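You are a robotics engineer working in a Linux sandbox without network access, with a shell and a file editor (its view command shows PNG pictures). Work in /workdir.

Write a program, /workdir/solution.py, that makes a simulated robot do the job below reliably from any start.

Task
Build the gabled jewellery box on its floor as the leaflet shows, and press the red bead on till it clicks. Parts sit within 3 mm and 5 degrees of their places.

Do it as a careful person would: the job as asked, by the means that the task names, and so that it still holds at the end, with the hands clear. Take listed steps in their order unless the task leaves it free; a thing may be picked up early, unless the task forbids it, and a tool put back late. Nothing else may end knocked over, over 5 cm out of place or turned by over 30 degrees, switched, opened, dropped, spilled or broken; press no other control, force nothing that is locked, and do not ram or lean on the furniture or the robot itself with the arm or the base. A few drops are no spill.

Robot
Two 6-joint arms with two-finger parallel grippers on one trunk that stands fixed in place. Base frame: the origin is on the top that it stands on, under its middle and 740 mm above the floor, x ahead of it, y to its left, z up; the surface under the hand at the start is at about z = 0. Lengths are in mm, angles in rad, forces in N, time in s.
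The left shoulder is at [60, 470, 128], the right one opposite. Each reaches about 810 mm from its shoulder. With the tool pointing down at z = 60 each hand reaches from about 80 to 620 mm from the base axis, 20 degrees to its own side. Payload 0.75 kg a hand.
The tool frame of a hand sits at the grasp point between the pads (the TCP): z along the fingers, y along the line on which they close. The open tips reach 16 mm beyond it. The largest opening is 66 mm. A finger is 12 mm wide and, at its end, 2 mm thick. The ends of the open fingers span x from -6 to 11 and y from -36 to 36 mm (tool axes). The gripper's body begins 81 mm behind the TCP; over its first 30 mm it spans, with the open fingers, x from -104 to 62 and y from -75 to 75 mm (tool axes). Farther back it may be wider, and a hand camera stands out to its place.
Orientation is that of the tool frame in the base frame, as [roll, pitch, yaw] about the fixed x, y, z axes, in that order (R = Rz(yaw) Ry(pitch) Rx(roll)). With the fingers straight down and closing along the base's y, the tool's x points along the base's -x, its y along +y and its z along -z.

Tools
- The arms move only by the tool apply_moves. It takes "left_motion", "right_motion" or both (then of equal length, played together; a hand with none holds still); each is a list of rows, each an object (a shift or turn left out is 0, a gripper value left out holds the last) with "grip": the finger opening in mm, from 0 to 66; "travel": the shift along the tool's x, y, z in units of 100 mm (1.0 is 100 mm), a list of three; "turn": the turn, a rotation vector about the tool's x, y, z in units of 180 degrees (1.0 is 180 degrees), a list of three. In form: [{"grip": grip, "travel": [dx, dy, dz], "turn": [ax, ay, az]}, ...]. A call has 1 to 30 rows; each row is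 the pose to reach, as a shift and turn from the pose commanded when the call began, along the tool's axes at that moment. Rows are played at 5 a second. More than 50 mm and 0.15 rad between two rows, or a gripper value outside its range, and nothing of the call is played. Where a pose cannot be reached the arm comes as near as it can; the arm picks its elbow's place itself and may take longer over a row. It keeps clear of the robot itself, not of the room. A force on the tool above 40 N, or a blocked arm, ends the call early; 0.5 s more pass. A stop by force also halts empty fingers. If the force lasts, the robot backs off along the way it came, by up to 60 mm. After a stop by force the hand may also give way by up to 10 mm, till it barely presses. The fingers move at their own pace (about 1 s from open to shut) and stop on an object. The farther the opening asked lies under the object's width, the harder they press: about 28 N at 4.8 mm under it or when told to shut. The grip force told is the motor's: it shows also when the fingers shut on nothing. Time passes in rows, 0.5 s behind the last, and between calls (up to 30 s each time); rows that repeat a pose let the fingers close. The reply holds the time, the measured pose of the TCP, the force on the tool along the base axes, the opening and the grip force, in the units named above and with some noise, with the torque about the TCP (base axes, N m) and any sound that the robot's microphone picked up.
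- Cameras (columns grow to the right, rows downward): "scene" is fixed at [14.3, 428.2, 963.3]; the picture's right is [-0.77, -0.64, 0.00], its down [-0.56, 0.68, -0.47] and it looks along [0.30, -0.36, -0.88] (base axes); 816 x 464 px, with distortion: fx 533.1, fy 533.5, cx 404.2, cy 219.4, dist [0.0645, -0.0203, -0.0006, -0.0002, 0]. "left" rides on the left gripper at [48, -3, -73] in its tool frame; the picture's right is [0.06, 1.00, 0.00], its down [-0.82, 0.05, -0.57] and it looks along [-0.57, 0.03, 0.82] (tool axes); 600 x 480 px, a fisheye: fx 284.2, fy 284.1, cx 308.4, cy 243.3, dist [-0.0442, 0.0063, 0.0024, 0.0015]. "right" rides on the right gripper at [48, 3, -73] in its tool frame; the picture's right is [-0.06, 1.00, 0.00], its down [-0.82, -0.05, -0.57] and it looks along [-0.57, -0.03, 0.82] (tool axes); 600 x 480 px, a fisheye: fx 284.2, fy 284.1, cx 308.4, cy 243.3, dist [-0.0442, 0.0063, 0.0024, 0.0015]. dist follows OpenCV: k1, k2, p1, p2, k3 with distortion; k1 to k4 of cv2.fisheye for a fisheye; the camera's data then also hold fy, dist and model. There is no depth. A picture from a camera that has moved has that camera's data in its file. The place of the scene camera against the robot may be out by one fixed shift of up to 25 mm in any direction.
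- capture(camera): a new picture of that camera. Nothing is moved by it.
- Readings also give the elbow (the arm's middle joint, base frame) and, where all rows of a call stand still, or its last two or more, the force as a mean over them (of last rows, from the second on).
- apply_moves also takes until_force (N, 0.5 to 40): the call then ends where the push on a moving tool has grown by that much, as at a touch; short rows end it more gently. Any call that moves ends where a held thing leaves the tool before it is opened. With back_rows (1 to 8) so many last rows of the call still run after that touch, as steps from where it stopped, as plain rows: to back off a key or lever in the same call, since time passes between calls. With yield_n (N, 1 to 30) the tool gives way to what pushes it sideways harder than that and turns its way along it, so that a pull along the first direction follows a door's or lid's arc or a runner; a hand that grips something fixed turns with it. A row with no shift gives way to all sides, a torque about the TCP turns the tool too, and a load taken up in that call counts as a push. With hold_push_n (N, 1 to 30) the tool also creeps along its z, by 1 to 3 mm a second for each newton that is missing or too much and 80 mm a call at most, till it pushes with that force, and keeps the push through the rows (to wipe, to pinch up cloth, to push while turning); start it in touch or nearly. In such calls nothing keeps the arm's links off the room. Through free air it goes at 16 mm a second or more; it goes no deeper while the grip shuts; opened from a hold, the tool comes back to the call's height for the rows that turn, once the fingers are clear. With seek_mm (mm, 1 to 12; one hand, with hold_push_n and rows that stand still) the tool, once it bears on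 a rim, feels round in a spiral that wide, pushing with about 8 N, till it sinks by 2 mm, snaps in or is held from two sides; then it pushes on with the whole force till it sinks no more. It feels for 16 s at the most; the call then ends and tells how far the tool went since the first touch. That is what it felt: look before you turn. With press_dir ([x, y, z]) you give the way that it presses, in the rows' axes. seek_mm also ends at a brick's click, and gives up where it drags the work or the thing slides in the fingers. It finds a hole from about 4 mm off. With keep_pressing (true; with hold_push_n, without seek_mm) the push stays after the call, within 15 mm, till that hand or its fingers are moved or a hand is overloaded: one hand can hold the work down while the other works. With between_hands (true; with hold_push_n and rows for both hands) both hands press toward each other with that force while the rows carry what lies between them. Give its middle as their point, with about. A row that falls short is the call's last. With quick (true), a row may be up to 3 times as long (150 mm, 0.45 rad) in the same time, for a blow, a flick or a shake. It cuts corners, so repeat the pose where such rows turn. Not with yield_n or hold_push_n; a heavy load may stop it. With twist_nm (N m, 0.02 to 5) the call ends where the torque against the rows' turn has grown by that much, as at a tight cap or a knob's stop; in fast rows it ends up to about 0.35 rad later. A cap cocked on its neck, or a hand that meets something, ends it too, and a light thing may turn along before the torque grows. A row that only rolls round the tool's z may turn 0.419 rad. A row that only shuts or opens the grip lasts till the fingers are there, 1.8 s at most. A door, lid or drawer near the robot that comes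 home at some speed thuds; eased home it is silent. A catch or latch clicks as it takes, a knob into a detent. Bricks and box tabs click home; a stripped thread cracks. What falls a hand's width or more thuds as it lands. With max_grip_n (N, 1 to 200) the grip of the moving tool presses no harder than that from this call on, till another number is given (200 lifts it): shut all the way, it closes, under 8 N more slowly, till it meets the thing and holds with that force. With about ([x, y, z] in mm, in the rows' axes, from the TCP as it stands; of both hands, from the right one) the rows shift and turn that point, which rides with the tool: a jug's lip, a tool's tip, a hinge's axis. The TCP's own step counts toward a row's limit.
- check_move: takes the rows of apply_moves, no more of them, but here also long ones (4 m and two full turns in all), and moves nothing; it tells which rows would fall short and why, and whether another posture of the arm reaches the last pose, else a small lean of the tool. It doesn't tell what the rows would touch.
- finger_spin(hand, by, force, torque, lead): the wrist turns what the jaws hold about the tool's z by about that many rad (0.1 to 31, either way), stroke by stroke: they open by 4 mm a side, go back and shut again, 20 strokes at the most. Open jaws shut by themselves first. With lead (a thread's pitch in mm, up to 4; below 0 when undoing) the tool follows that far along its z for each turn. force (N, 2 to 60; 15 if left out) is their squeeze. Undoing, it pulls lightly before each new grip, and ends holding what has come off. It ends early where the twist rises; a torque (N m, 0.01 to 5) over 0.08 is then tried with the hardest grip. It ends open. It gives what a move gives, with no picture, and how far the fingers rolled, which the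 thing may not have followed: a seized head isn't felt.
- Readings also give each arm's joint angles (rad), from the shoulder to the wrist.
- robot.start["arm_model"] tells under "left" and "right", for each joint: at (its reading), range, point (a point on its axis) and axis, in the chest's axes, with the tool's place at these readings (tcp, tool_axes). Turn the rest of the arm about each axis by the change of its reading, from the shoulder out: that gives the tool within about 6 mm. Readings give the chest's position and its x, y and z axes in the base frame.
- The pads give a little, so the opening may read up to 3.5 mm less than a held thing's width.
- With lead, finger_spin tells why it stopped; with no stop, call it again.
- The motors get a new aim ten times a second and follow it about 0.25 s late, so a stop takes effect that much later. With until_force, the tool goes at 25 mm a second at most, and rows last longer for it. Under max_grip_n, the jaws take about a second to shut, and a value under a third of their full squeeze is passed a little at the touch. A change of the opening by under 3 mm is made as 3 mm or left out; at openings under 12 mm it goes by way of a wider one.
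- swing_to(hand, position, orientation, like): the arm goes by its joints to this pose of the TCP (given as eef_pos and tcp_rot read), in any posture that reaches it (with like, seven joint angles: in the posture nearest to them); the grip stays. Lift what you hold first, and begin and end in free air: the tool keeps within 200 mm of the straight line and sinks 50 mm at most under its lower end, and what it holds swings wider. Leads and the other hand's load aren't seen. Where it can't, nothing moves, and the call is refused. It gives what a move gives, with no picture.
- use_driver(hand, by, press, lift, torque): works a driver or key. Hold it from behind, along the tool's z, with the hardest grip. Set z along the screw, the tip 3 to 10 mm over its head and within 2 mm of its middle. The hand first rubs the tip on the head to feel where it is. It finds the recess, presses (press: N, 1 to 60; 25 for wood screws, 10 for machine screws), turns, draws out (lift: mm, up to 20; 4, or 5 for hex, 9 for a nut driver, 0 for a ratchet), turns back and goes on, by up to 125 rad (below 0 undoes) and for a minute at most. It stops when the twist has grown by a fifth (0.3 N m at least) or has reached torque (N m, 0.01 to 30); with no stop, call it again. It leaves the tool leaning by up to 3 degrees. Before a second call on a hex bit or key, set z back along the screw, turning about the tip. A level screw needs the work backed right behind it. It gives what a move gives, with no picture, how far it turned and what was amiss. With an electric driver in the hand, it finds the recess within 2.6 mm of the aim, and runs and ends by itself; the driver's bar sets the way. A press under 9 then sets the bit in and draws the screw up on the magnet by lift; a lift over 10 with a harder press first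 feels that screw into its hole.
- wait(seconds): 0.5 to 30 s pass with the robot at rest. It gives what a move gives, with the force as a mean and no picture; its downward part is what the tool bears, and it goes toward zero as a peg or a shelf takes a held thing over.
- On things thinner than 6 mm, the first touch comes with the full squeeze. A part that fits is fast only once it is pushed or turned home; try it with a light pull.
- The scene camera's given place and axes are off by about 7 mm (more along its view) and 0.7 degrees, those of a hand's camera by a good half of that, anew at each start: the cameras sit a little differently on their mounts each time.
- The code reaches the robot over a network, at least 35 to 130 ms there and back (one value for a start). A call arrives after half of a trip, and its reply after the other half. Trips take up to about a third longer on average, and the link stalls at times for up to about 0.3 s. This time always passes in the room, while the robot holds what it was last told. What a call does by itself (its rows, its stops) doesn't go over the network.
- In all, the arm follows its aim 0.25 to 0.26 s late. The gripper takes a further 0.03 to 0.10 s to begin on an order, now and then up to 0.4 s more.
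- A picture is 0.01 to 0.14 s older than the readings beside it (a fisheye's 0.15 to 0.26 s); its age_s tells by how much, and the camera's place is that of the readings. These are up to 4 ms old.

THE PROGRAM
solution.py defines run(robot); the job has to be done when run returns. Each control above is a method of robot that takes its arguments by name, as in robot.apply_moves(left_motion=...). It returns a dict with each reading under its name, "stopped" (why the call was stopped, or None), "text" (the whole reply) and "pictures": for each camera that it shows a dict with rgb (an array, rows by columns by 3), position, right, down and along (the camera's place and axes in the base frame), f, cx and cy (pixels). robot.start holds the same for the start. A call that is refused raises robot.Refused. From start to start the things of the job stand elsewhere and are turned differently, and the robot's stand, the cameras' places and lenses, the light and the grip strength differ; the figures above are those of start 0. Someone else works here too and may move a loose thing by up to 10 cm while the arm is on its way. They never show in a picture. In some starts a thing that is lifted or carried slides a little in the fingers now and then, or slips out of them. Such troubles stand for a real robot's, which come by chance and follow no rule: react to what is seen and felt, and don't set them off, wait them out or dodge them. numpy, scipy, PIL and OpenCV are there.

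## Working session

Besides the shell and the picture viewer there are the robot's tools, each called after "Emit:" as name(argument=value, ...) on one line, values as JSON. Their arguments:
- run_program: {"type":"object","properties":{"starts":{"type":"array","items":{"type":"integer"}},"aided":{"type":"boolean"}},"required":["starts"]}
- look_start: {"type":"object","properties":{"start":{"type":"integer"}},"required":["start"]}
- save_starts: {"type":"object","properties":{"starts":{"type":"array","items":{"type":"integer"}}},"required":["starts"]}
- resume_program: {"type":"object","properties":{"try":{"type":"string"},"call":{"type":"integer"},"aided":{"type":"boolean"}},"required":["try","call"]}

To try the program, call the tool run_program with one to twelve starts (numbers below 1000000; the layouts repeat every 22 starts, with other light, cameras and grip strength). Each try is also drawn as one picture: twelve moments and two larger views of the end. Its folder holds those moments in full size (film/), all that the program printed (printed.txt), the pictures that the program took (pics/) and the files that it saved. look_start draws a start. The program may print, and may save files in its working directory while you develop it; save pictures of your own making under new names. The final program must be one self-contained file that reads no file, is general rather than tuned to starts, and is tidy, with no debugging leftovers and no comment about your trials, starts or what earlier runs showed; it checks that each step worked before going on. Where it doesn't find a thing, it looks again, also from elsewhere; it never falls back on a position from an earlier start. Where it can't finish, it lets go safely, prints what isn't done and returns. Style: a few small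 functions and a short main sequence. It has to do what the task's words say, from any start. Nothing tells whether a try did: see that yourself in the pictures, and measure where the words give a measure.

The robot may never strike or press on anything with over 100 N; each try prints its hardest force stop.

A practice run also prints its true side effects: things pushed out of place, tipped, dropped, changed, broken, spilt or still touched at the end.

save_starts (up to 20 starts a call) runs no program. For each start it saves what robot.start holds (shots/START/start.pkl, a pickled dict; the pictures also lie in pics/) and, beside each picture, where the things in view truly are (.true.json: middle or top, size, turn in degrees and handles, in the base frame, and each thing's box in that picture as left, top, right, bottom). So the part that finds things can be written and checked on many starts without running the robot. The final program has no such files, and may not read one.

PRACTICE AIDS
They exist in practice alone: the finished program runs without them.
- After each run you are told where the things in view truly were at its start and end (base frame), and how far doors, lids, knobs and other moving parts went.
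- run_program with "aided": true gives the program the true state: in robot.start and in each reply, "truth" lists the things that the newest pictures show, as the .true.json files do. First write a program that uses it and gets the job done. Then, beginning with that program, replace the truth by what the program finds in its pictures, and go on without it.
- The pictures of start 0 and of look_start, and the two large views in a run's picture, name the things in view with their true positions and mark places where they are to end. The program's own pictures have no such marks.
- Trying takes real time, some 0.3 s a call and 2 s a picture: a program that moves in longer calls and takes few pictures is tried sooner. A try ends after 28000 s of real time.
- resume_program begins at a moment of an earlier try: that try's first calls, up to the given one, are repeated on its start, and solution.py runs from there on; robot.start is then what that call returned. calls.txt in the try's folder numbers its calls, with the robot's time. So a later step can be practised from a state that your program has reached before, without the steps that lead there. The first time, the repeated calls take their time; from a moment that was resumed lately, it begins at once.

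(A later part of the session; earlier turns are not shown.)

View /workdir/my/scenes0.png

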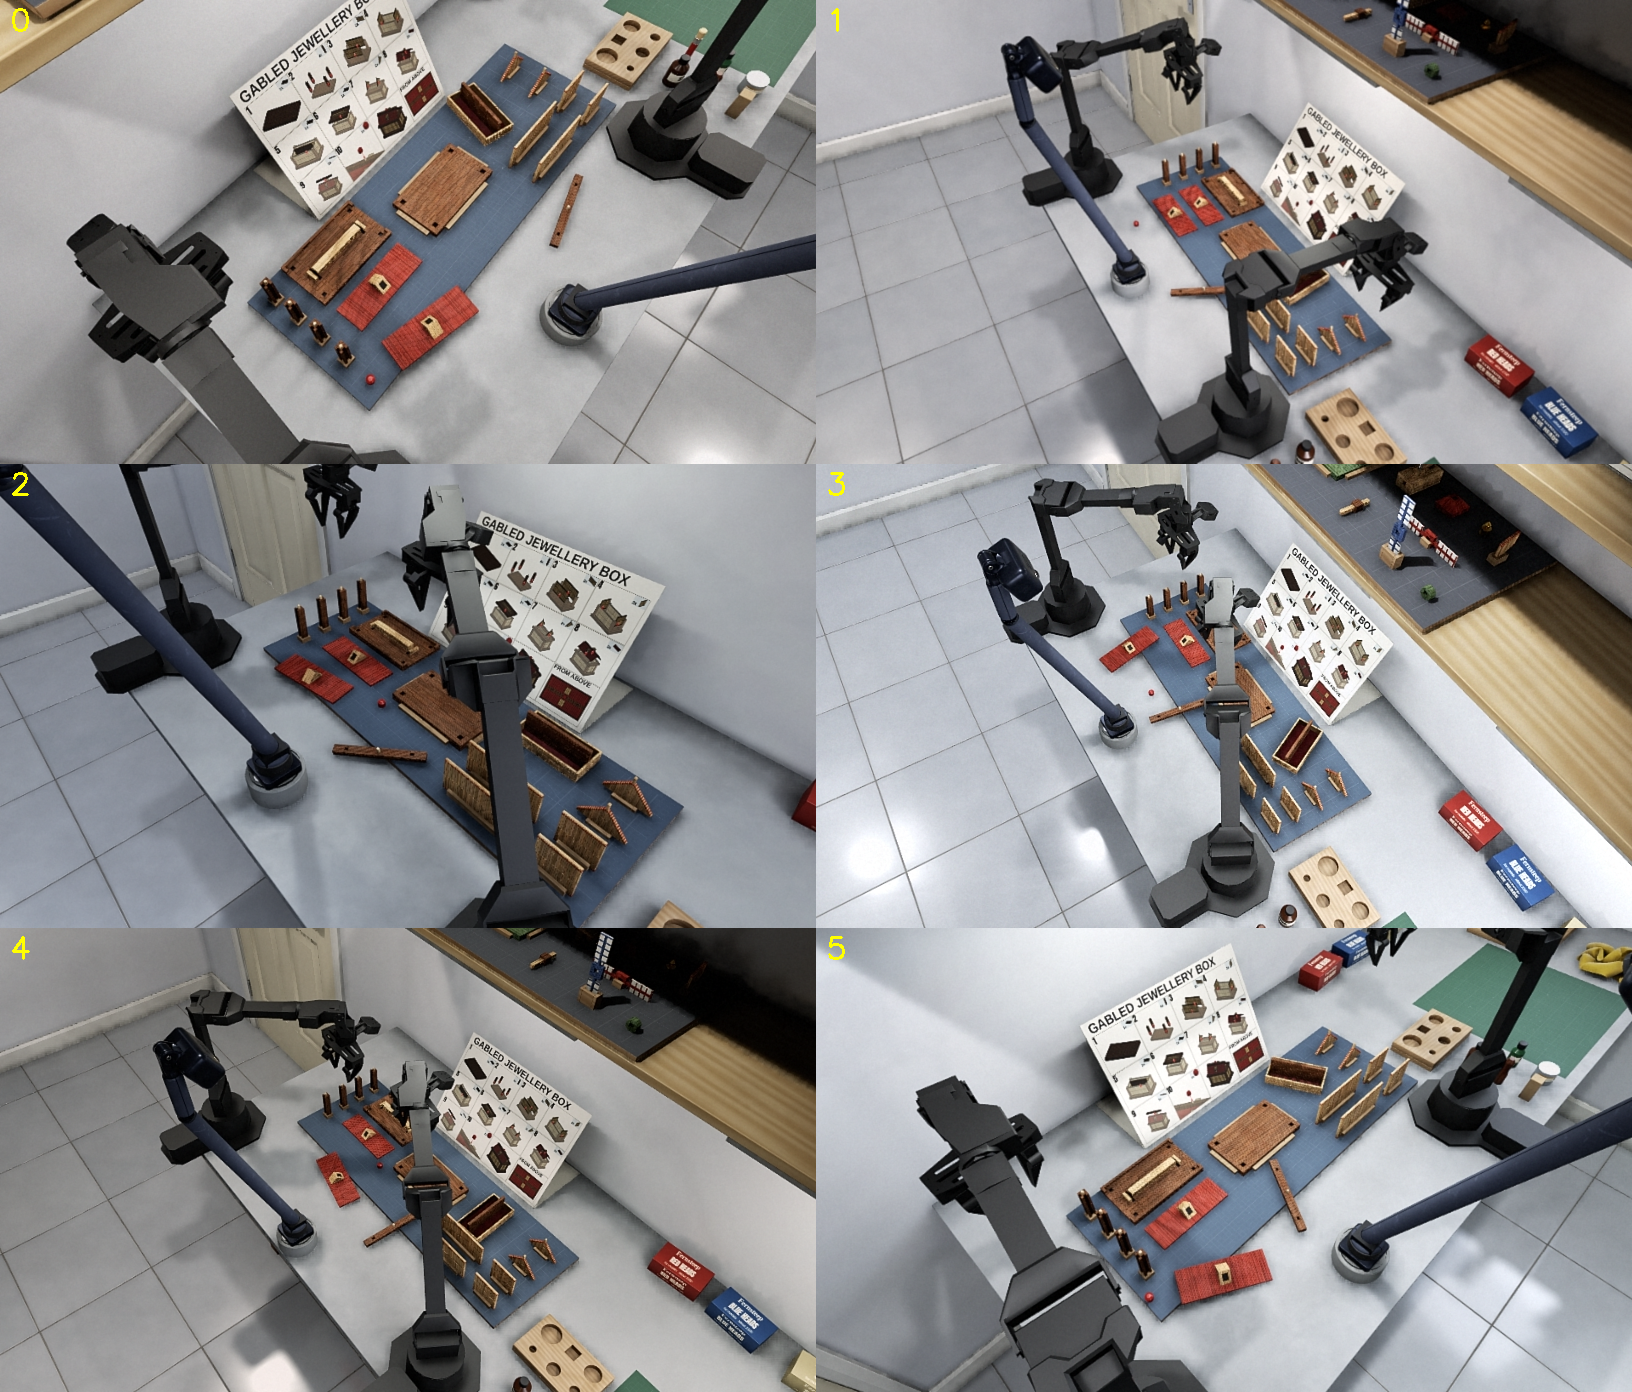

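```bash
cd /workdir; python3 -c "
import json,pickle
for s in range(20):
    d=pickle.load(open(f'shots/{s}/start.pkl','rb'))
    seen={}
    for c in ['scene','left','right']:
        for t in json.load(open(f'shots/{s}/pics/000_{c}.true.json'))['things']:
            seen[(t['name'],tuple(t['centre']))]=t
    o=f'{s} n={len(seen)} '
    for k,t in sorted(seen.items()):
        if t['name'] in ('eaves frame','ridge bead','ridge beam','ring insert','roof panel'):
            o+=' | %s %d,%d,%d y%d t%d'%(t['name'].split()[1][:4],*t['centre'],t['yaw'],t['tilt'])
    print(o)
"
```

```text
0 n=16  | fram 412,170,24 y-90 t0 | bead 204,312,20 y-90 t0 | beam 119,-194,11 y105 t0 | inse 392,-269,38 y-17 t0 | pane 182,172,25 y77 t0 | pane 303,170,25 y-90 t0
1 n=16  | fram 412,170,24 y-90 t0 | bead 105,198,8 y-140 t0 | beam 150,-131,20 y-31 t7 | inse 380,-235,38 y8 t0 | pane 215,170,25 y-90 t0 | pane 303,170,25 y-90 t0
2 n=16  | fram 412,170,24 y-90 t0 | bead 253,23,20 y99 t0 | beam 167,-72,21 y-54 t11 | inse 416,-275,38 y-90 t0 | pane 198,184,25 y100 t0 | pane 303,170,25 y-90 t0
3 n=16  | fram 412,170,24 y-90 t0 | bead 133,68,8 y86 t0 | beam 173,-29,22 y167 t8 | inse 384,-286,38 y25 t0 | pane 148,235,22 y10 t6 | pane 303,170,25 y-90 t0
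4 n=16  | fram 462,170,24 y-90 t0 | bead 310,56,20 y-70 t0 | beam 213,-130,21 y173 t7 | inse 413,-262,38 y-177 t0 | pane 192,97,20 y77 t9 | pane 353,170,25 y-90 t0
5 n=16  | fram 412,170,24 y-90 t0 | bead 219,339,20 y-80 t0 | beam 186,-6,23 y-29 t0 | inse 394,-281,38 y28 t0 | pane 154,212,22 y-118 t8 | pane 303,170,25 y-90 t0
6 n=16  | fram 412,170,24 y-90 t0 | bead 249,107,20 y20 t0 | beam 153,-183,17 y76 t14 | inse 385,-255,38 y105 t0 | pane 123,65,18 y-102 t11 | pane 303,170,25 y-90 t0
7 n=16  | fram 412,170,24 y-90 t0 | bead 102,268,8 y-147 t0 | beam 138,-7,18 y124 t8 | inse 403,-268,38 y115 t0 | pane 167,200,24 y179 t7 | pane 303,170,25 y-90 t0
8 n=16  | fram 462,170,24 y-90 t0 | bead 225,280,20 y169 t0 | beam 220,-156,22 y1 t8 | inse 423,-274,38 y142 t0 | pane 189,-1,13 y92 t0 | pane 353,170,25 y-90 t0
9 n=16  | fram 412,170,24 y-90 t0 | bead 175,85,20 y-40 t0 | beam 178,-58,23 y-18 t0 | inse 416,-275,38 y-90 t0 | pane 134,199,13 y87 t0 | pane 303,170,25 y-90 t0
10 n=16  | fram 412,170,24 y-90 t0 | bead 199,347,20 y-81 t0 | beam 150,-54,20 y-144 t7 | inse 381,-256,38 y-9 t0 | pane 190,122,25 y96 t0 | pane 303,170,25 y-90 t0
11 n=16  | fram 412,170,24 y-90 t0 | bead 186,-3,20 y129 t0 | beam 109,-298,17 y140 t5 | inse 400,-277,38 y122 t0 | pane 164,125,23 y81 t13 | pane 303,170,25 y-90 t0
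12 n=16  | fram 462,170,24 y-90 t0 | bead 181,232,8 y-76 t87 | beam 203,-40,11 y-90 t0 | inse 423,-275,38 y29 t0 | pane 262,59,25 y-88 t0 | pane 353,170,25 y-90 t0
13 n=16  | fram 412,170,24 y-90 t0 | bead 112,123,8 y-144 t0 | beam 140,-35,11 y76 t0 | inse 416,-275,38 y-90 t0 | pane 215,170,25 y-90 t0 | pane 303,170,25 y-90 t0
14 n=16  | fram 412,170,24 y-90 t0 | bead 120,41,8 y-101 t0 | beam 101,-307,11 y130 t0 | inse 384,-266,38 y-134 t0 | pane 204,132,25 y-75 t0 | pane 303,170,25 y-90 t0
15 n=16  | fram 412,170,24 y-90 t0 | bead 245,182,20 y-18 t0 | beam 161,63,19 y108 t15 | inse 357,-236,38 y176 t0 | pane 114,273,13 y-89 t0 | pane 303,170,25 y-90 t0
16 n=16  | fram 412,170,24 y-90 t0 | bead 245,183,20 y-171 t0 | beam 128,-224,17 y-61 t7 | inse 360,-284,38 y-84 t0 | pane 124,66,19 y-105 t7 | pane 303,170,25 y-90 t0
17 n=16  | fram 412,170,24 y-90 t0 | bead 122,269,8 y-135 t0 | beam 123,-195,17 y-56 t6 | inse 366,-257,38 y83 t0 | pane 154,144,23 y-177 t6 | pane 303,170,25 y-90 t0
18 n=16  | fram 418,162,24 y88 t0 | bead 245,128,20 y177 t0 | beam 161,-99,20 y-120 t11 | inse 381,-246,38 y173 t0 | pane 114,218,13 y104 t0 | pane 303,170,25 y-90 t0
19 n=16  | fram 412,170,24 y-90 t0 | bead 140,220,8 y122 t0 | beam 119,-224,11 y64 t0 | inse 362,-283,38 y46 t0 | pane 215,170,25 y-90 t0 | pane 303,170,25 y-90 t0
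```

```bash
cd /workdir
cat > solution.py <<'EOF'
import numpy as np, pickle
from scipy.spatial.transform import Rotation as Rot

def rpy(v): return Rot.from_euler('xyz', v).as_matrix()
DOWN = np.diag([-1., 1., -1.])
def down(yaw=0, pitch=0):
    return Rot.from_euler('z', yaw, degrees=True).as_matrix() @ Rot.from_euler('y', -pitch, degrees=True).as_matrix() @ DOWN

class Arm:
    def __init__(s, robot, side):
        s.robot, s.side = robot, side
        s.p = np.array(robot.start[side + '_eef_pos']); s.R = rpy(robot.start[side + '_tcp_rot'])
    def go(s, p, R, grip=None, **kw):
        p = np.array(p, float)
        d = s.R.T @ (p - s.p); w = Rot.from_matrix(s.R.T @ R).as_rotvec()
        n = int(max(1, np.ceil(np.linalg.norm(d) / 35), np.ceil(np.linalg.norm(w) / 0.13)))
        rows = [dict(travel=list(d * (i + 1) / n / 100), turn=list(w * (i + 1) / n / np.pi)) for i in range(n)]
        if grip is not None:
            for r in rows: r['grip'] = grip
        r = s.robot.apply_moves(**{s.side + '_motion': rows}, **kw)
        s.p, s.R = p, R
        print('go', p, '->', r[s.side + '_eef_pos'], np.degrees(Rot.from_matrix(rpy(r[s.side + '_tcp_rot']) @ R.T).as_rotvec()).round(2), r['stopped'], r['t'], list(r['pictures']))
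        return r

def run(robot):
    L, Rr = Arm(robot, 'left'), Arm(robot, 'right')
    log = []
    def snap(a):
        r = robot.capture(camera=a.side); log.append(r); return r
    r = L.go([350, 300, 260], down(-30)); print(r['text'])
    r = snap(L); print(r['text']); print(r.keys())
    for p, R in [([400, 30, 250], down(-30, 25)), ([440, -20, 230], down(-20, 25)), ([440, -130, 230], down(-20, 25)), ([420, -130, 140], down(-20, 25)), ([420, -20, 140], down(-20, 25)),
                 ([330, -50, 150], down(0, 0)), ([330, -50, 100], down(0, -20)), ([380, 170, 120], down(0, -10)), ([280, 170, 100], down(0, -10)), ([300, 250, 180], down(0, 0)), ([300, 312, 150], down(0, 0)), ([200, 312, 150], down(0, 0)), ([300, 312, 250], down(0, 0))]:
        L.go(p, R); snap(L)
    for p, R in [([350, -420, 200], down(0, 0)), ([300, -420, 130], down(0, 0)), ([370, -270, 150], down(0, -10)), ([200, -270, 150], down(0, 0)), ([180, -200, 130], down(0, -20)), ([300, -300, 250], down(0, 0))]:
        Rr.go(p, R); snap(Rr)
    pickle.dump(log, open('log.pkl', 'wb'))
EOF
```

```text
(no output)
```

Emit:
run_program(starts=[0], aided=true)

```text
start 0: the program ran to its end; ended at 31 s after 40 calls; force stops 0; side effects: none; picture: runs/003_start0/film.png
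truly, at the start (base frame, mm): grooved post middle [434.0, 312.0, 60.0], turned -90.0 degrees; grooved post middle [376.0, 312.0, 60.0], turned -90.0 degrees; grooved post middle [318.0, 312.0, 60.0], turned -90.0 degrees; grooved post middle [260.0, 312.0, 60.0], turned -90.0 degrees; long wall middle [264.0, -275.0, 50.0], turned -90.0 degrees; short wall middle [264.0, -422.0, 50.0], turned -90.0 degrees; long wall middle [206.0, -275.0, 50.0], turned -90.0 degrees; short wall middle [206.0, -422.0, 50.0], turned -90.0 degrees; ring insert middle [392.0, -269.0, 38.0], turned -17.0 degrees; eaves frame middle [412.0, 170.0, 24.0], turned -90.0 degrees; pointed gable middle [334.0, -422.0, 45.0], turned -90.0 degrees; pointed gable middle [409.0, -422.0, 45.0], turned -90.0 degrees; roof panel middle [303.0, 170.0, 25.0], turned -90.0 degrees; roof panel middle [182.0, 172.0, 25.0], turned 77.0 degrees; ridge beam middle [119.0, -194.0, 11.0], turned 105.0 degrees; ridge bead middle [204.0, 312.0, 20.0], turned -90.0 degrees
truly, at the end (base frame, mm): grooved post middle [434.0, 312.0, 60.0], turned -90.0 degrees; grooved post middle [376.0, 312.0, 60.0], turned -90.0 degrees; grooved post middle [318.0, 312.0, 60.0], turned -90.0 degrees; grooved post middle [260.0, 312.0, 60.0], turned -90.0 degrees; long wall middle [264.0, -275.0, 50.0], turned -90.0 degrees; short wall middle [264.0, -422.0, 50.0], turned -90.0 degrees; long wall middle [206.0, -275.0, 50.0], turned -90.0 degrees; short wall middle [206.0, -422.0, 50.0], turned -90.0 degrees; ring insert middle [392.0, -269.0, 38.0], turned -17.0 degrees; eaves frame middle [412.0, 170.0, 24.0], turned -90.0 degrees; pointed gable middle [334.0, -422.0, 45.0], turned -90.0 degrees; pointed gable middle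 [409.0, -422.0, 45.0], turned -90.0 degrees; roof panel middle [303.0, 170.0, 25.0], turned -90.0 degrees; roof panel middle [182.0, 172.0, 25.0], turned 77.0 degrees; ridge beam middle [119.0, -194.0, 11.0], turned 105.0 degrees; ridge bead middle [204.0, 312.0, 20.0], turned -90.0 degrees
go [350. 300. 260.] -> [349.9, 299.0, 262.9] [ 0.29 -0.49  0.69] None 1.6 []
t: 1.6
left_eef_pos: [349.9, 299.0, 262.9]
left_tcp_rot: [3.133, 0.005, 2.63]
left_wrist_force: [0.5, 1.0, 3.0]
left_ft_torque: [0.04, 0.1, 0.09]
left_finger_gap: 66.0
left_grip_force: 0.0
left_joint angles: [0.538, -0.075, 0.0, 1.541, -0.009, 1.67, 0.024]
left_elbow: [91.9, 450.9, 431.9]
right_eef_pos: [401.2, -592.0, 215.6]
right_tcp_rot: [3.135, -0.028, 3.138]
right_wrist_force: [-1.9, 0.0, -0.4]
right_ft_torque: [0.04, -0.07, 0.03]
right_finger_gap: 66.0
right_grip_force: 0.1
right_joint angles: [-0.342, 0.03, 0.0, 1.576, -0.002, 1.564, -0.339]
right_elbow: [124.1, -493.1, 426.1]
left joints allow a turn about the tool's z of: [2.967, -2.967]
chest position: [-0.0, 0.0, 128.0]
chest axes: [[1.0, 0.0, 0.0], [0.0, 1.0, 0.0], [0.0, 0.0, 1.0]]
taken
dict_keys(['stopped', 'text', 'taken', 'truth', 'pictures'])
go [400.  30. 250.] -> [397.9, 31.5, 245.7] [ 1.4   0.27 -0.2 ] None 3.9 []
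go [440. -20. 230.] -> [430.6, -5.1, 236.0] [ 0.77 -0.53 -3.1 ] None 5.1 []
go [ 440. -130.  230.] -> [430.7, -5.5, 231.7] [ 1.23 -0.1  -2.98] None 6.0 []
go [ 420. -130.  140.] -> [412.0, -5.4, 127.9] [ 2.2   0.49 -2.97] None 7.4 []
go [420. -20. 140.] -> [415.3, 101.9, 135.4] [ 1.4   0.2  -2.85] None 9.0 []
go [330. -50. 150.] -> [324.4, 81.5, 152.3] [ 1.05 -0.72 -3.06] None 10.7 []
go [330. -50. 100.] -> [321.1, 80.2, 102.3] [ 1.04 -0.94 -2.76] None 12.0 []
go [380. 170. 120.] -> [384.1, 288.6, 120.4] [ 0.33  0.59 -2.96] None 14.2 []
go [280. 170. 100.] -> [288.3, 301.4, 105.0] [ 0.6  -0.1  -3.12] None 15.5 []
go [300. 250. 180.] -> [304.6, 379.3, 179.9] [ 0.4   0.91 -2.79] None 17.0 []
go [300. 312. 150.] -> [313.8, 439.7, 155.9] [ 0.09  0.11 -2.67] None 18.1 []
go [200. 312. 150.] -> [215.1, 446.8, 155.3] [ 0.08 -0.4  -2.78] None 19.5 []
go [300. 312. 250.] -> [308.0, 439.6, 253.5] [ 0.1   0.17 -2.84] None 21.2 []
go [ 350. -420.  200.] -> [354.0, -422.2, 200.0] [-0.49  0.4   0.21] None 23.1 []
go [ 300. -420.  130.] -> [302.6, -421.4, 130.1] [-0.49  0.23 -0.02] None 24.4 []
go [ 370. -270.  150.] -> [370.1, -274.2, 148.1] [-1.16 -0.32  0.41] None 26.2 []
go [ 200. -270.  150.] -> [203.6, -270.9, 146.7] [-0.89 -0.29  0.02] None 27.9 []
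go [ 180. -200.  130.] -> [180.6, -206.2, 125.1] [-1.39 -0.97 -0.52] None 29.2 []
go [ 300. -300.  250.] -> [298.1, -299.5, 243.0] [-1.52  0.69 -0.2 ] None 31.2 []
```

```bash
cd /workdir; ls runs/003_start0 runs/003_start0/pics; cat runs/003_start0/calls.txt | head -12
```

```text
runs/003_start0:
calls.txt
film
film.png
log.pkl
pics
printed.txt
solution.py

runs/003_start0/pics:
000_left.json
000_left.png
000_right.json
000_right.png
000_scene.json
000_scene.png
002_left.json
002_left.png
004_left.json
004_left.png
007_left.json
007_left.png
009_left.json
009_left.png
011_left.json
011_left.png
013_left.json
013_left.png
016_left.json
016_left.png
018_left.json
018_left.png
020_left.json
020_left.png
022_left.json
022_left.png
025_left.json
025_left.png
027_left.json
027_left.png
029_left.json
029_left.png
031_left.json
031_left.png
034_right.json
034_right.png
036_right.json
036_right.png
038_right.json
038_right.png
040_right.json
040_right.png
043_right.json
043_right.png
045_right.json
045_right.png
1 1.6 s apply_moves
2 1.7 s capture
3 3.9 s apply_moves
4 4.0 s capture
5 5.1 s apply_moves
6 5.2 s capture
7 6.0 s apply_moves
8 6.1 s capture
9 7.4 s apply_moves
10 7.6 s capture
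11 9.0 s apply_moves
12 9.1 s capture
```

View /workdir/runs/003_start0/film.png

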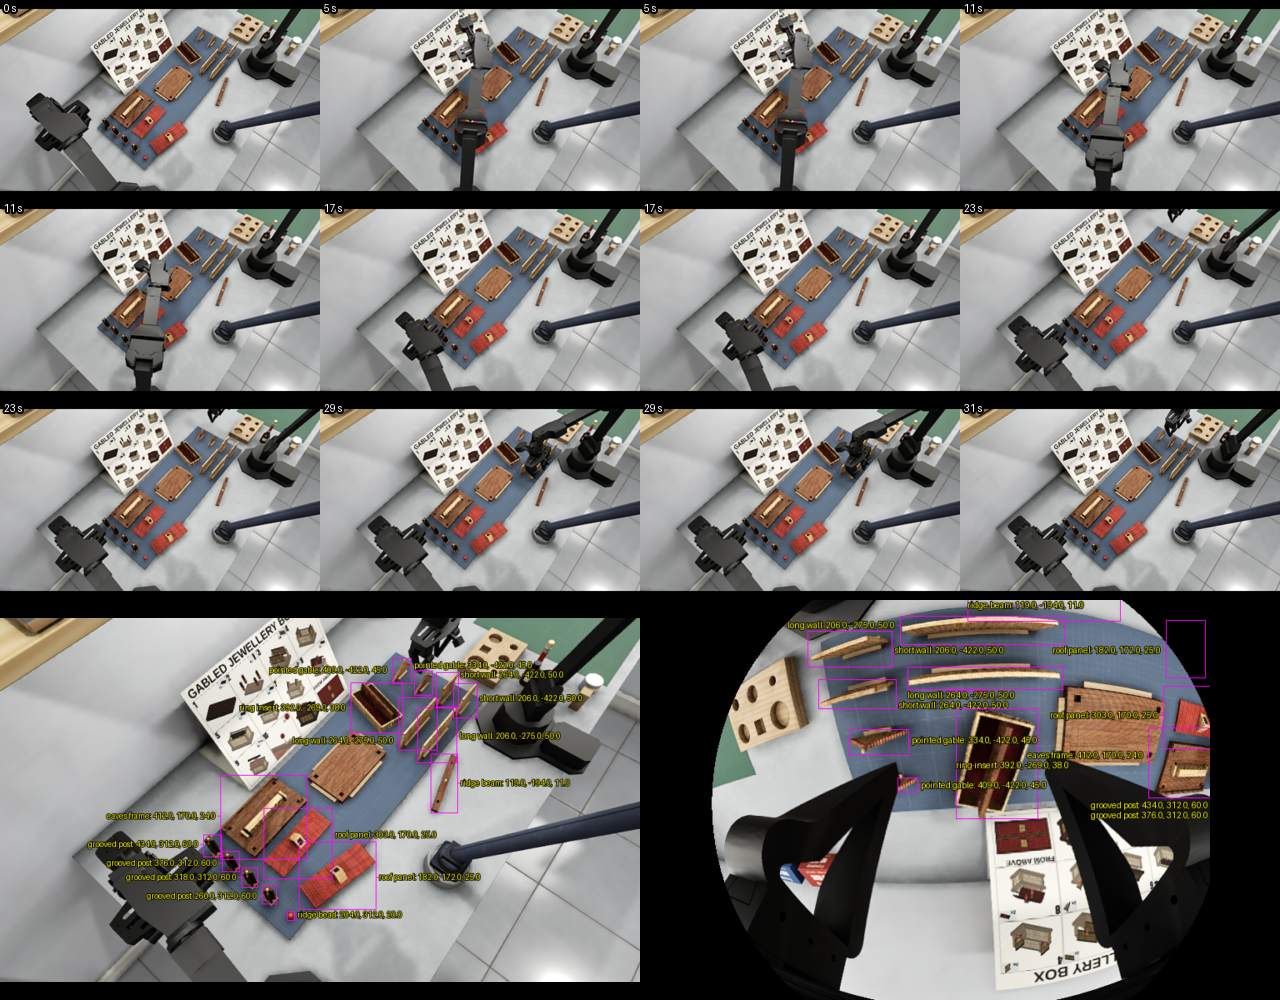

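```bash
cd /workdir; python3 -c "
import cv2,numpy as np
ims=[cv2.imread(f'runs/003_start0/pics/{n}_left.png')[::-1,::-1] for n in ['004','007','011','016']]
cv2.imwrite('my/a.png',cv2.resize(np.vstack([np.hstack(ims[:2]),np.hstack(ims[2:])]),None,fx=1.4,fy=1.4,interpolation=cv2.INTER_CUBIC))
"
```

```text
(no output)
```

View /workdir/my/a.png

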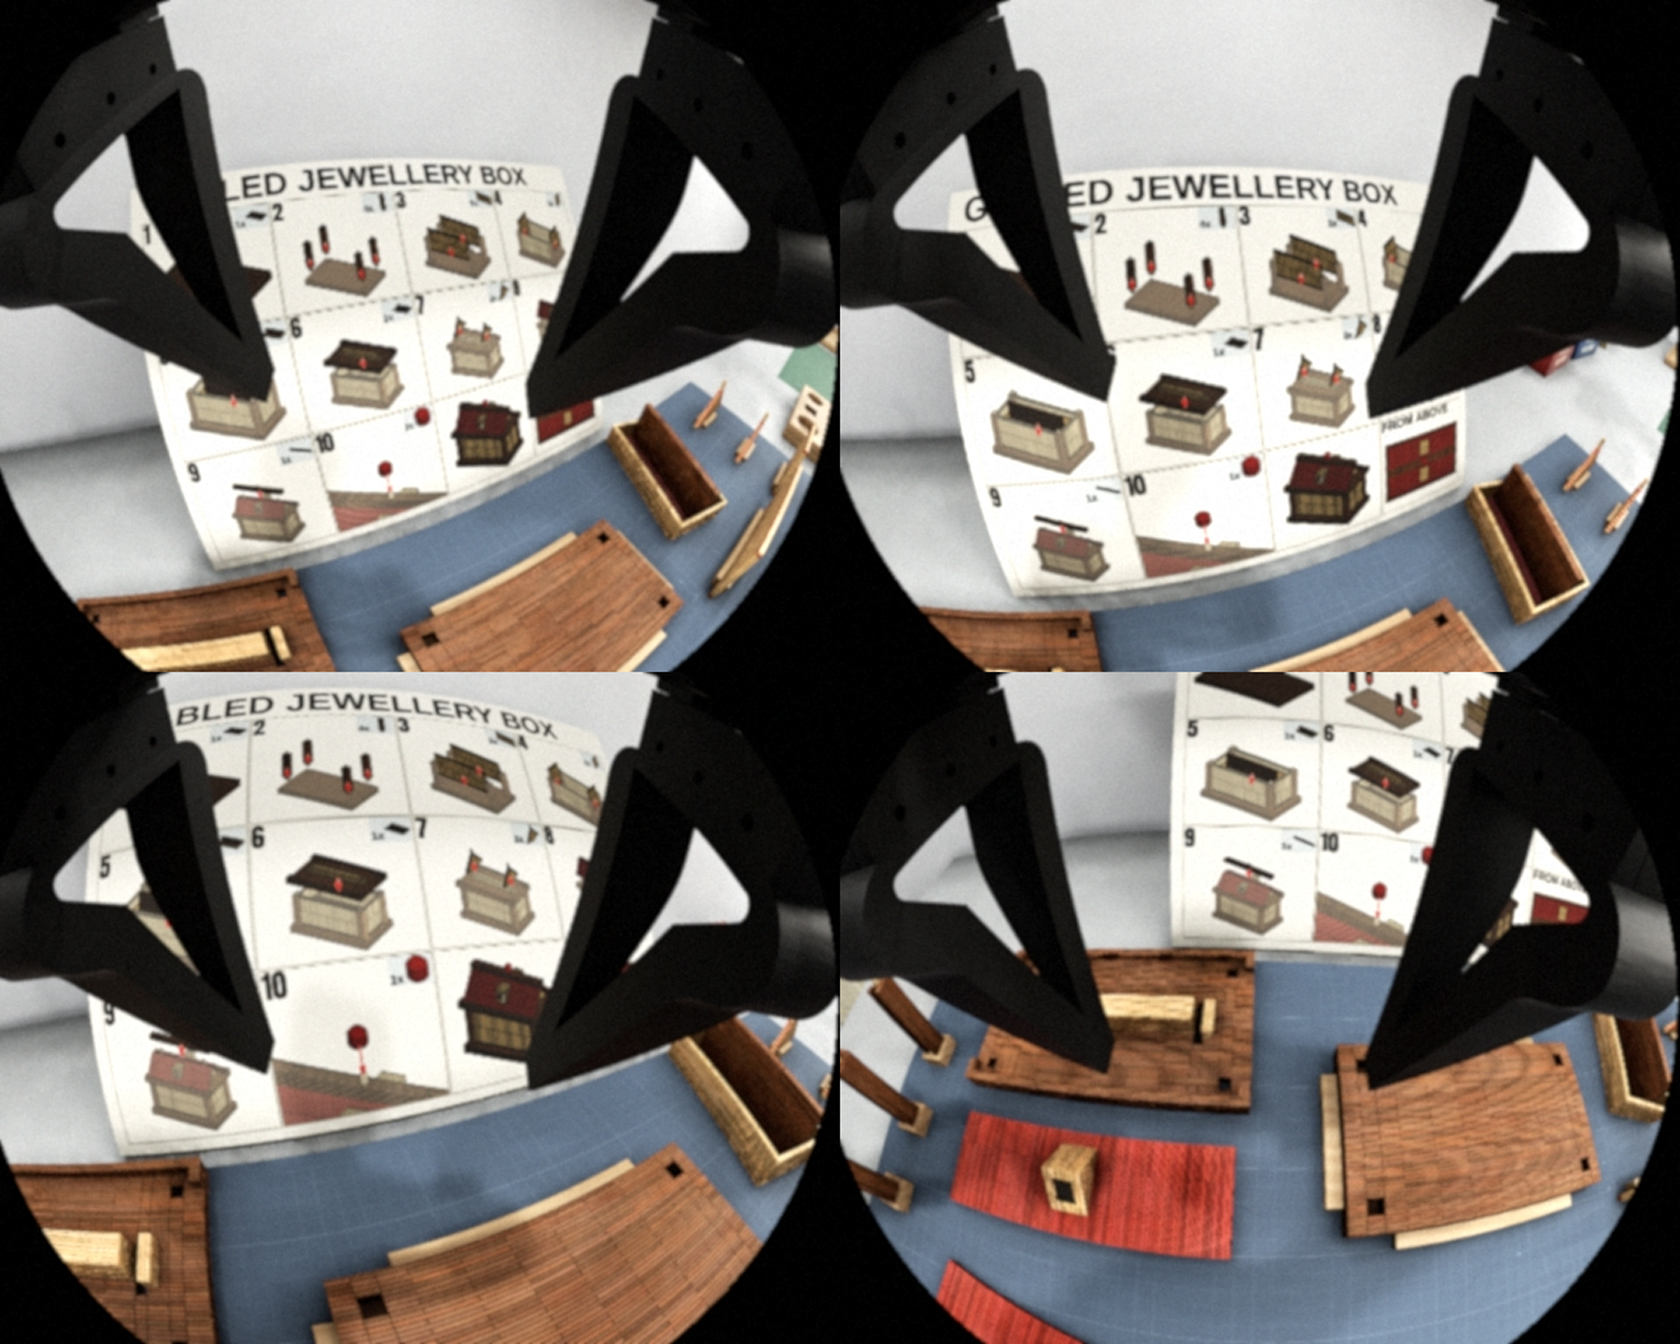

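```bash
cd /workdir; python3 - <<'EOF'
s=open('solution.py').read()
head=s[:s.index('def run(robot)')]
open('my/head0.py','w').write(head)
open('solution.py','w').write(head+'''
def run(robot):
    L, Rr = Arm(robot, 'left'), Arm(robot, 'right')
    def chk(a, p, R):
        d = a.R.T @ (np.array(p) - a.p); w = Rot.from_matrix(a.R.T @ R).as_rotvec()
        r = robot.check_move(**{a.side + '_motion': [dict(travel=list(d / 100), turn=list(w / np.pi))]})
        print(a.side, p, r['text'], [k for k in r])
    for p in [[350, 0, 100], [350, -50, 100], [350, -130, 100], [300,-130,100], [200,-100,100], [200,-200,100],[400, -130, 100],[450,-100,200], [120,65,30],[110,270,30]]:
        chk(L, p, down(0))
    for p in [[350, 0, 100], [350, 30, 100], [350, 130, 100], [400,30,100], [450,30,100],[400,30,200],[200,100,100], [200,200,100], [110,-300,30], [130,-30,30]]:
        chk(Rr, p, down(0))
    r=L.go([400, 30, 250], down(-30))
    r=L.go([400, -40, 250], down(-30)); print(r['text'])
    r=L.go([350, -40, 250], down(-30)); print(r['text'])
''')
EOF
```

```text
(no output)
```

Emit:
run_program(starts=[0], aided=true)

```text
start 0: the program ran to its end; ended at 7 s after 23 calls; force stops 0; side effects: none; picture: runs/004_start0/film.png
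truly, at the start (base frame, mm): grooved post middle [434.0, 312.0, 60.0], turned -90.0 degrees; grooved post middle [376.0, 312.0, 60.0], turned -90.0 degrees; grooved post middle [318.0, 312.0, 60.0], turned -90.0 degrees; grooved post middle [260.0, 312.0, 60.0], turned -90.0 degrees; long wall middle [264.0, -275.0, 50.0], turned -90.0 degrees; short wall middle [264.0, -422.0, 50.0], turned -90.0 degrees; long wall middle [206.0, -275.0, 50.0], turned -90.0 degrees; short wall middle [206.0, -422.0, 50.0], turned -90.0 degrees; ring insert middle [392.0, -269.0, 38.0], turned -17.0 degrees; eaves frame middle [412.0, 170.0, 24.0], turned -90.0 degrees; pointed gable middle [334.0, -422.0, 45.0], turned -90.0 degrees; pointed gable middle [409.0, -422.0, 45.0], turned -90.0 degrees; roof panel middle [303.0, 170.0, 25.0], turned -90.0 degrees; roof panel middle [182.0, 172.0, 25.0], turned 77.0 degrees; ridge beam middle [119.0, -194.0, 11.0], turned 105.0 degrees; ridge bead middle [204.0, 312.0, 20.0], turned -90.0 degrees
truly, at the end (base frame, mm): grooved post middle [434.0, 312.0, 60.0], turned -90.0 degrees; grooved post middle [376.0, 312.0, 60.0], turned -90.0 degrees; grooved post middle [318.0, 312.0, 60.0], turned -90.0 degrees; grooved post middle [260.0, 312.0, 60.0], turned -90.0 degrees; long wall middle [264.0, -275.0, 50.0], turned -90.0 degrees; short wall middle [264.0, -422.0, 50.0], turned -90.0 degrees; long wall middle [206.0, -275.0, 50.0], turned -90.0 degrees; short wall middle [206.0, -422.0, 50.0], turned -90.0 degrees; ring insert middle [392.0, -269.0, 38.0], turned -17.0 degrees; eaves frame middle [412.0, 170.0, 24.0], turned -90.0 degrees; pointed gable middle [334.0, -422.0, 45.0], turned -90.0 degrees; pointed gable middle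 [409.0, -422.0, 45.0], turned -90.0 degrees; roof panel middle [303.0, 170.0, 25.0], turned -90.0 degrees; roof panel middle [182.0, 172.0, 25.0], turned 77.0 degrees; ridge beam middle [119.0, -194.0, 11.0], turned 105.0 degrees; ridge bead middle [204.0, 312.0, 20.0], turned -90.0 degrees
l short', 'truth', 'pictures']
right [200, 200, 100] right hand would fall short: row 1 (row 1: the arm is stretched; short by 129.0 mm and 0.0 rad; no clear posture reaches the last pose from here) ['stopped', 'text', 'right hand would fall short', 'truth', 'pictures']
right [110, -300, 30] right hand would fall short: row 1 (row 1: the arm would meet the robot's body; short by 96.0 mm and 0.0 rad; another posture of the arm reaches the last pose) ['stopped', 'text', 'right hand would fall short', 'truth', 'pictures']
right [130, -30, 30] every row is in reach ['stopped', 'text', 'every row is in reach', 'truth', 'pictures']
go [400.  30. 250.] -> [396.6, 91.9, 259.7] [ 0.38 -0.33  4.81] None 4.9 []
go [400. -40. 250.] -> [396.8, 91.9, 256.3] [ 0.93 -0.03  4.81] None 5.7 []
t: 5.7
left_eef_pos: [396.8, 91.9, 256.3]
left_tcp_rot: [3.127, -0.007, 2.702]
left_wrist_force: [-3.7, 4.6, -0.6]
left_ft_torque: [-0.08, -0.05, -0.04]
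left_finger_gap: 66.0
left_grip_force: 0.1
left_joint angles: [0.846, 0.771, 0.0, 0.26, -0.01, 2.124, 0.4]
left_elbow: [227.1, 281.0, 302.1]
left hand out of reach, approached as far as the arm can: row 1 (row 1: the arm is stretched; short by 33.0 mm and 0.0 rad)
right_eef_pos: [401.3, -592.1, 215.7]
right_tcp_rot: [3.135, -0.028, 3.138]
right_wrist_force: [-1.4, 0.2, -0.1]
right_ft_torque: [0.01, -0.07, -0.01]
right_finger_gap: 66.0
right_grip_force: 0.0
right_joint angles: [-0.342, 0.03, 0.0, 1.576, -0.003, 1.564, -0.339]
right_elbow: [125.2, -493.1, 425.9]
left joints allow a turn about the tool's z of: [3.316, -2.618]
chest position: [-0.0, 0.0, 128.0]
chest axes: [[1.0, 0.0, 0.0], [0.0, 1.0, 0.0], [0.0, 0.0, 1.0]]
go [350. -40. 250.] -> [347.0, 83.5, 245.8] [1.91 0.61 4.51] None 6.7 []
t: 6.7
left_eef_pos: [347.0, 83.5, 245.8]
left_tcp_rot: [3.117, -0.025, 2.697]
left_wrist_force: [6.8, -8.4, 4.4]
left_ft_torque: [0.06, 0.05, -0.06]
left_finger_gap: 66.0
left_grip_force: 0.0
left_joint angles: [0.935, 0.522, 0.0, 0.754, -0.01, 1.899, 0.487]
left_elbow: [179.1, 307.9, 357.9]
right_eef_pos: [401.3, -592.1, 215.7]
right_tcp_rot: [3.135, -0.028, 3.138]
right_wrist_force: [-1.2, 0.0, -0.2]
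right_ft_torque: [0.01, -0.09, 0.02]
right_finger_gap: 66.0
right_grip_force: 0.0
right_joint angles: [-0.342, 0.03, 0.0, 1.576, -0.003, 1.564, -0.339]
right_elbow: [125.2, -493.1, 425.9]
left joints allow a turn about the tool's z of: [3.491, -2.443]
chest position: [-0.0, 0.0, 128.0]
chest axes: [[1.0, 0.0, 0.0], [0.0, 1.0, 0.0], [0.0, 0.0, 1.0]]
```

```bash
cd /workdir; grep -E '^(left|right) \[' runs/004_start0/printed.txt | cut -c1-210
```

```text
left [350, 0, 100] every row is in reach ['stopped', 'text', 'every row is in reach', 'truth', 'pictures']
left [350, -50, 100] left hand would fall short: row 1 (row 1: the arm is stretched; short by 25.0 mm and 0.0 rad; no clear posture reaches the last pose from here; it does with the tool turned by [-0.524, 0.0,
left [350, -130, 100] left hand would fall short: row 1 (row 1: the arm is stretched; short by 127.0 mm and 0.0 rad; no clear posture reaches the last pose from here) ['stopped', 'text', 'left hand would fall s
left [300, -130, 100] left hand would fall short: row 1 (row 1: the arm is stretched; short by 99.0 mm and 0.0 rad; no clear posture reaches the last pose from here) ['stopped', 'text', 'left hand would fall sh
left [200, -100, 100] left hand would fall short: row 1 (row 1: the arm is stretched; short by 10.0 mm and 0.0 rad; no clear posture reaches the last pose from here; it does with the tool turned by [-0.262, 0.0
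left [200, -200, 100] left hand would fall short: row 1 (row 1: the arm is stretched; short by 146.0 mm and 0.0 rad; no clear posture reaches the last pose from here) ['stopped', 'text', 'left hand would fall s
left [400, -130, 100] left hand would fall short: row 1 (row 1: the arm is stretched; short by 159.0 mm and 0.0 rad; no clear posture reaches the last pose from here) ['stopped', 'text', 'left hand would fall s
left [450, -100, 200] left hand would fall short: row 1 (row 1: the arm is stretched; short by 207.0 mm and 0.0 rad; no clear posture reaches the last pose from here) ['stopped', 'text', 'left hand would fall s
left [120, 65, 30] every row is in reach ['stopped', 'text', 'every row is in reach', 'truth', 'pictures']
left [110, 270, 30] every row is in reach ['stopped', 'text', 'every row is in reach', 'truth', 'pictures']
right [350, 0, 100] every row is in reach ['stopped', 'text', 'every row is in reach', 'truth', 'pictures']
right [350, 30, 100] every row is in reach ['stopped', 'text', 'every row is in reach', 'truth', 'pictures']
right [350, 130, 100] right hand would fall short: row 1 (row 1: the arm is stretched; short by 109.0 mm and 0.0 rad; no clear posture reaches the last pose from here) ['stopped', 'text', 'right hand would fall
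right [400, 30, 100] right hand would fall short: row 1 (row 1: the arm is stretched; short by 32.0 mm and 0.0 rad; no clear posture reaches the last pose from here; it does with the tool turned by [0.524, 0.0,
right [450, 30, 100] right hand would fall short: row 1 (row 1: the arm is stretched; short by 71.0 mm and 0.0 rad; no clear posture reaches the last pose from here; it does with the tool turned by [0.367, -0.3
right [400, 30, 200] right hand would fall short: row 1 (row 1: the arm is stretched; short by 81.0 mm and 0.0 rad; no clear posture reaches the last pose from here) ['stopped', 'text', 'right hand would fall s
right [200, 100, 100] right hand would fall short: row 1 (row 1: the arm is stretched; short by 10.0 mm and 0.0 rad; no clear posture reaches the last pose from here; it does with the tool turned by [0.262, 0.0
right [200, 200, 100] right hand would fall short: row 1 (row 1: the arm is stretched; short by 129.0 mm and 0.0 rad; no clear posture reaches the last pose from here) ['stopped', 'text', 'right hand would fall
right [110, -300, 30] right hand would fall short: row 1 (row 1: the arm would meet the robot's body; short by 96.0 mm and 0.0 rad; another posture of the arm reaches the last pose) ['stopped', 'text', 'right h
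right [130, -30, 30] every row is in reach ['stopped', 'text', 'every row is in reach', 'truth', 'pictures']
```

```bash
cd /workdir; cat > my/mont.py <<'EOF'
import sys,cv2,numpy as np
def mont(files,out,cols=2,scale=1.4,crop=None,flip=True,gamma=1.0):
    ims=[]
    for f in files:
        im=cv2.imread(f) if isinstance(f,str) else f
        if crop: im=im[crop[1]:crop[3],crop[0]:crop[2]]
        if flip: im=im[::-1,::-1]
        if gamma!=1: im=(255*(im/255.)**gamma).astype(np.uint8)
        im=cv2.resize(np.ascontiguousarray(im),None,fx=scale,fy=scale,interpolation=cv2.INTER_CUBIC)
        if isinstance(f,str): cv2.putText(im,f.split('/')[-1][:-4],(5,18),0,0.55,(0,255,255),1)
        ims.append(im)
    while len(ims)%cols: ims.append(np.zeros_like(ims[0]))
    cv2.imwrite(out,np.vstack([np.hstack(ims[i:i+cols]) for i in range(0,len(ims),cols)]))
EOF
cd my; python3 -c "
from mont import *
mont([f'../runs/003_start0/pics/{n}.png' for n in ['034_right','036_right','038_right','040_right','043_right','022_left']],'a.png',crop=(0,0,600,340))"
```

```text
(no output)
```

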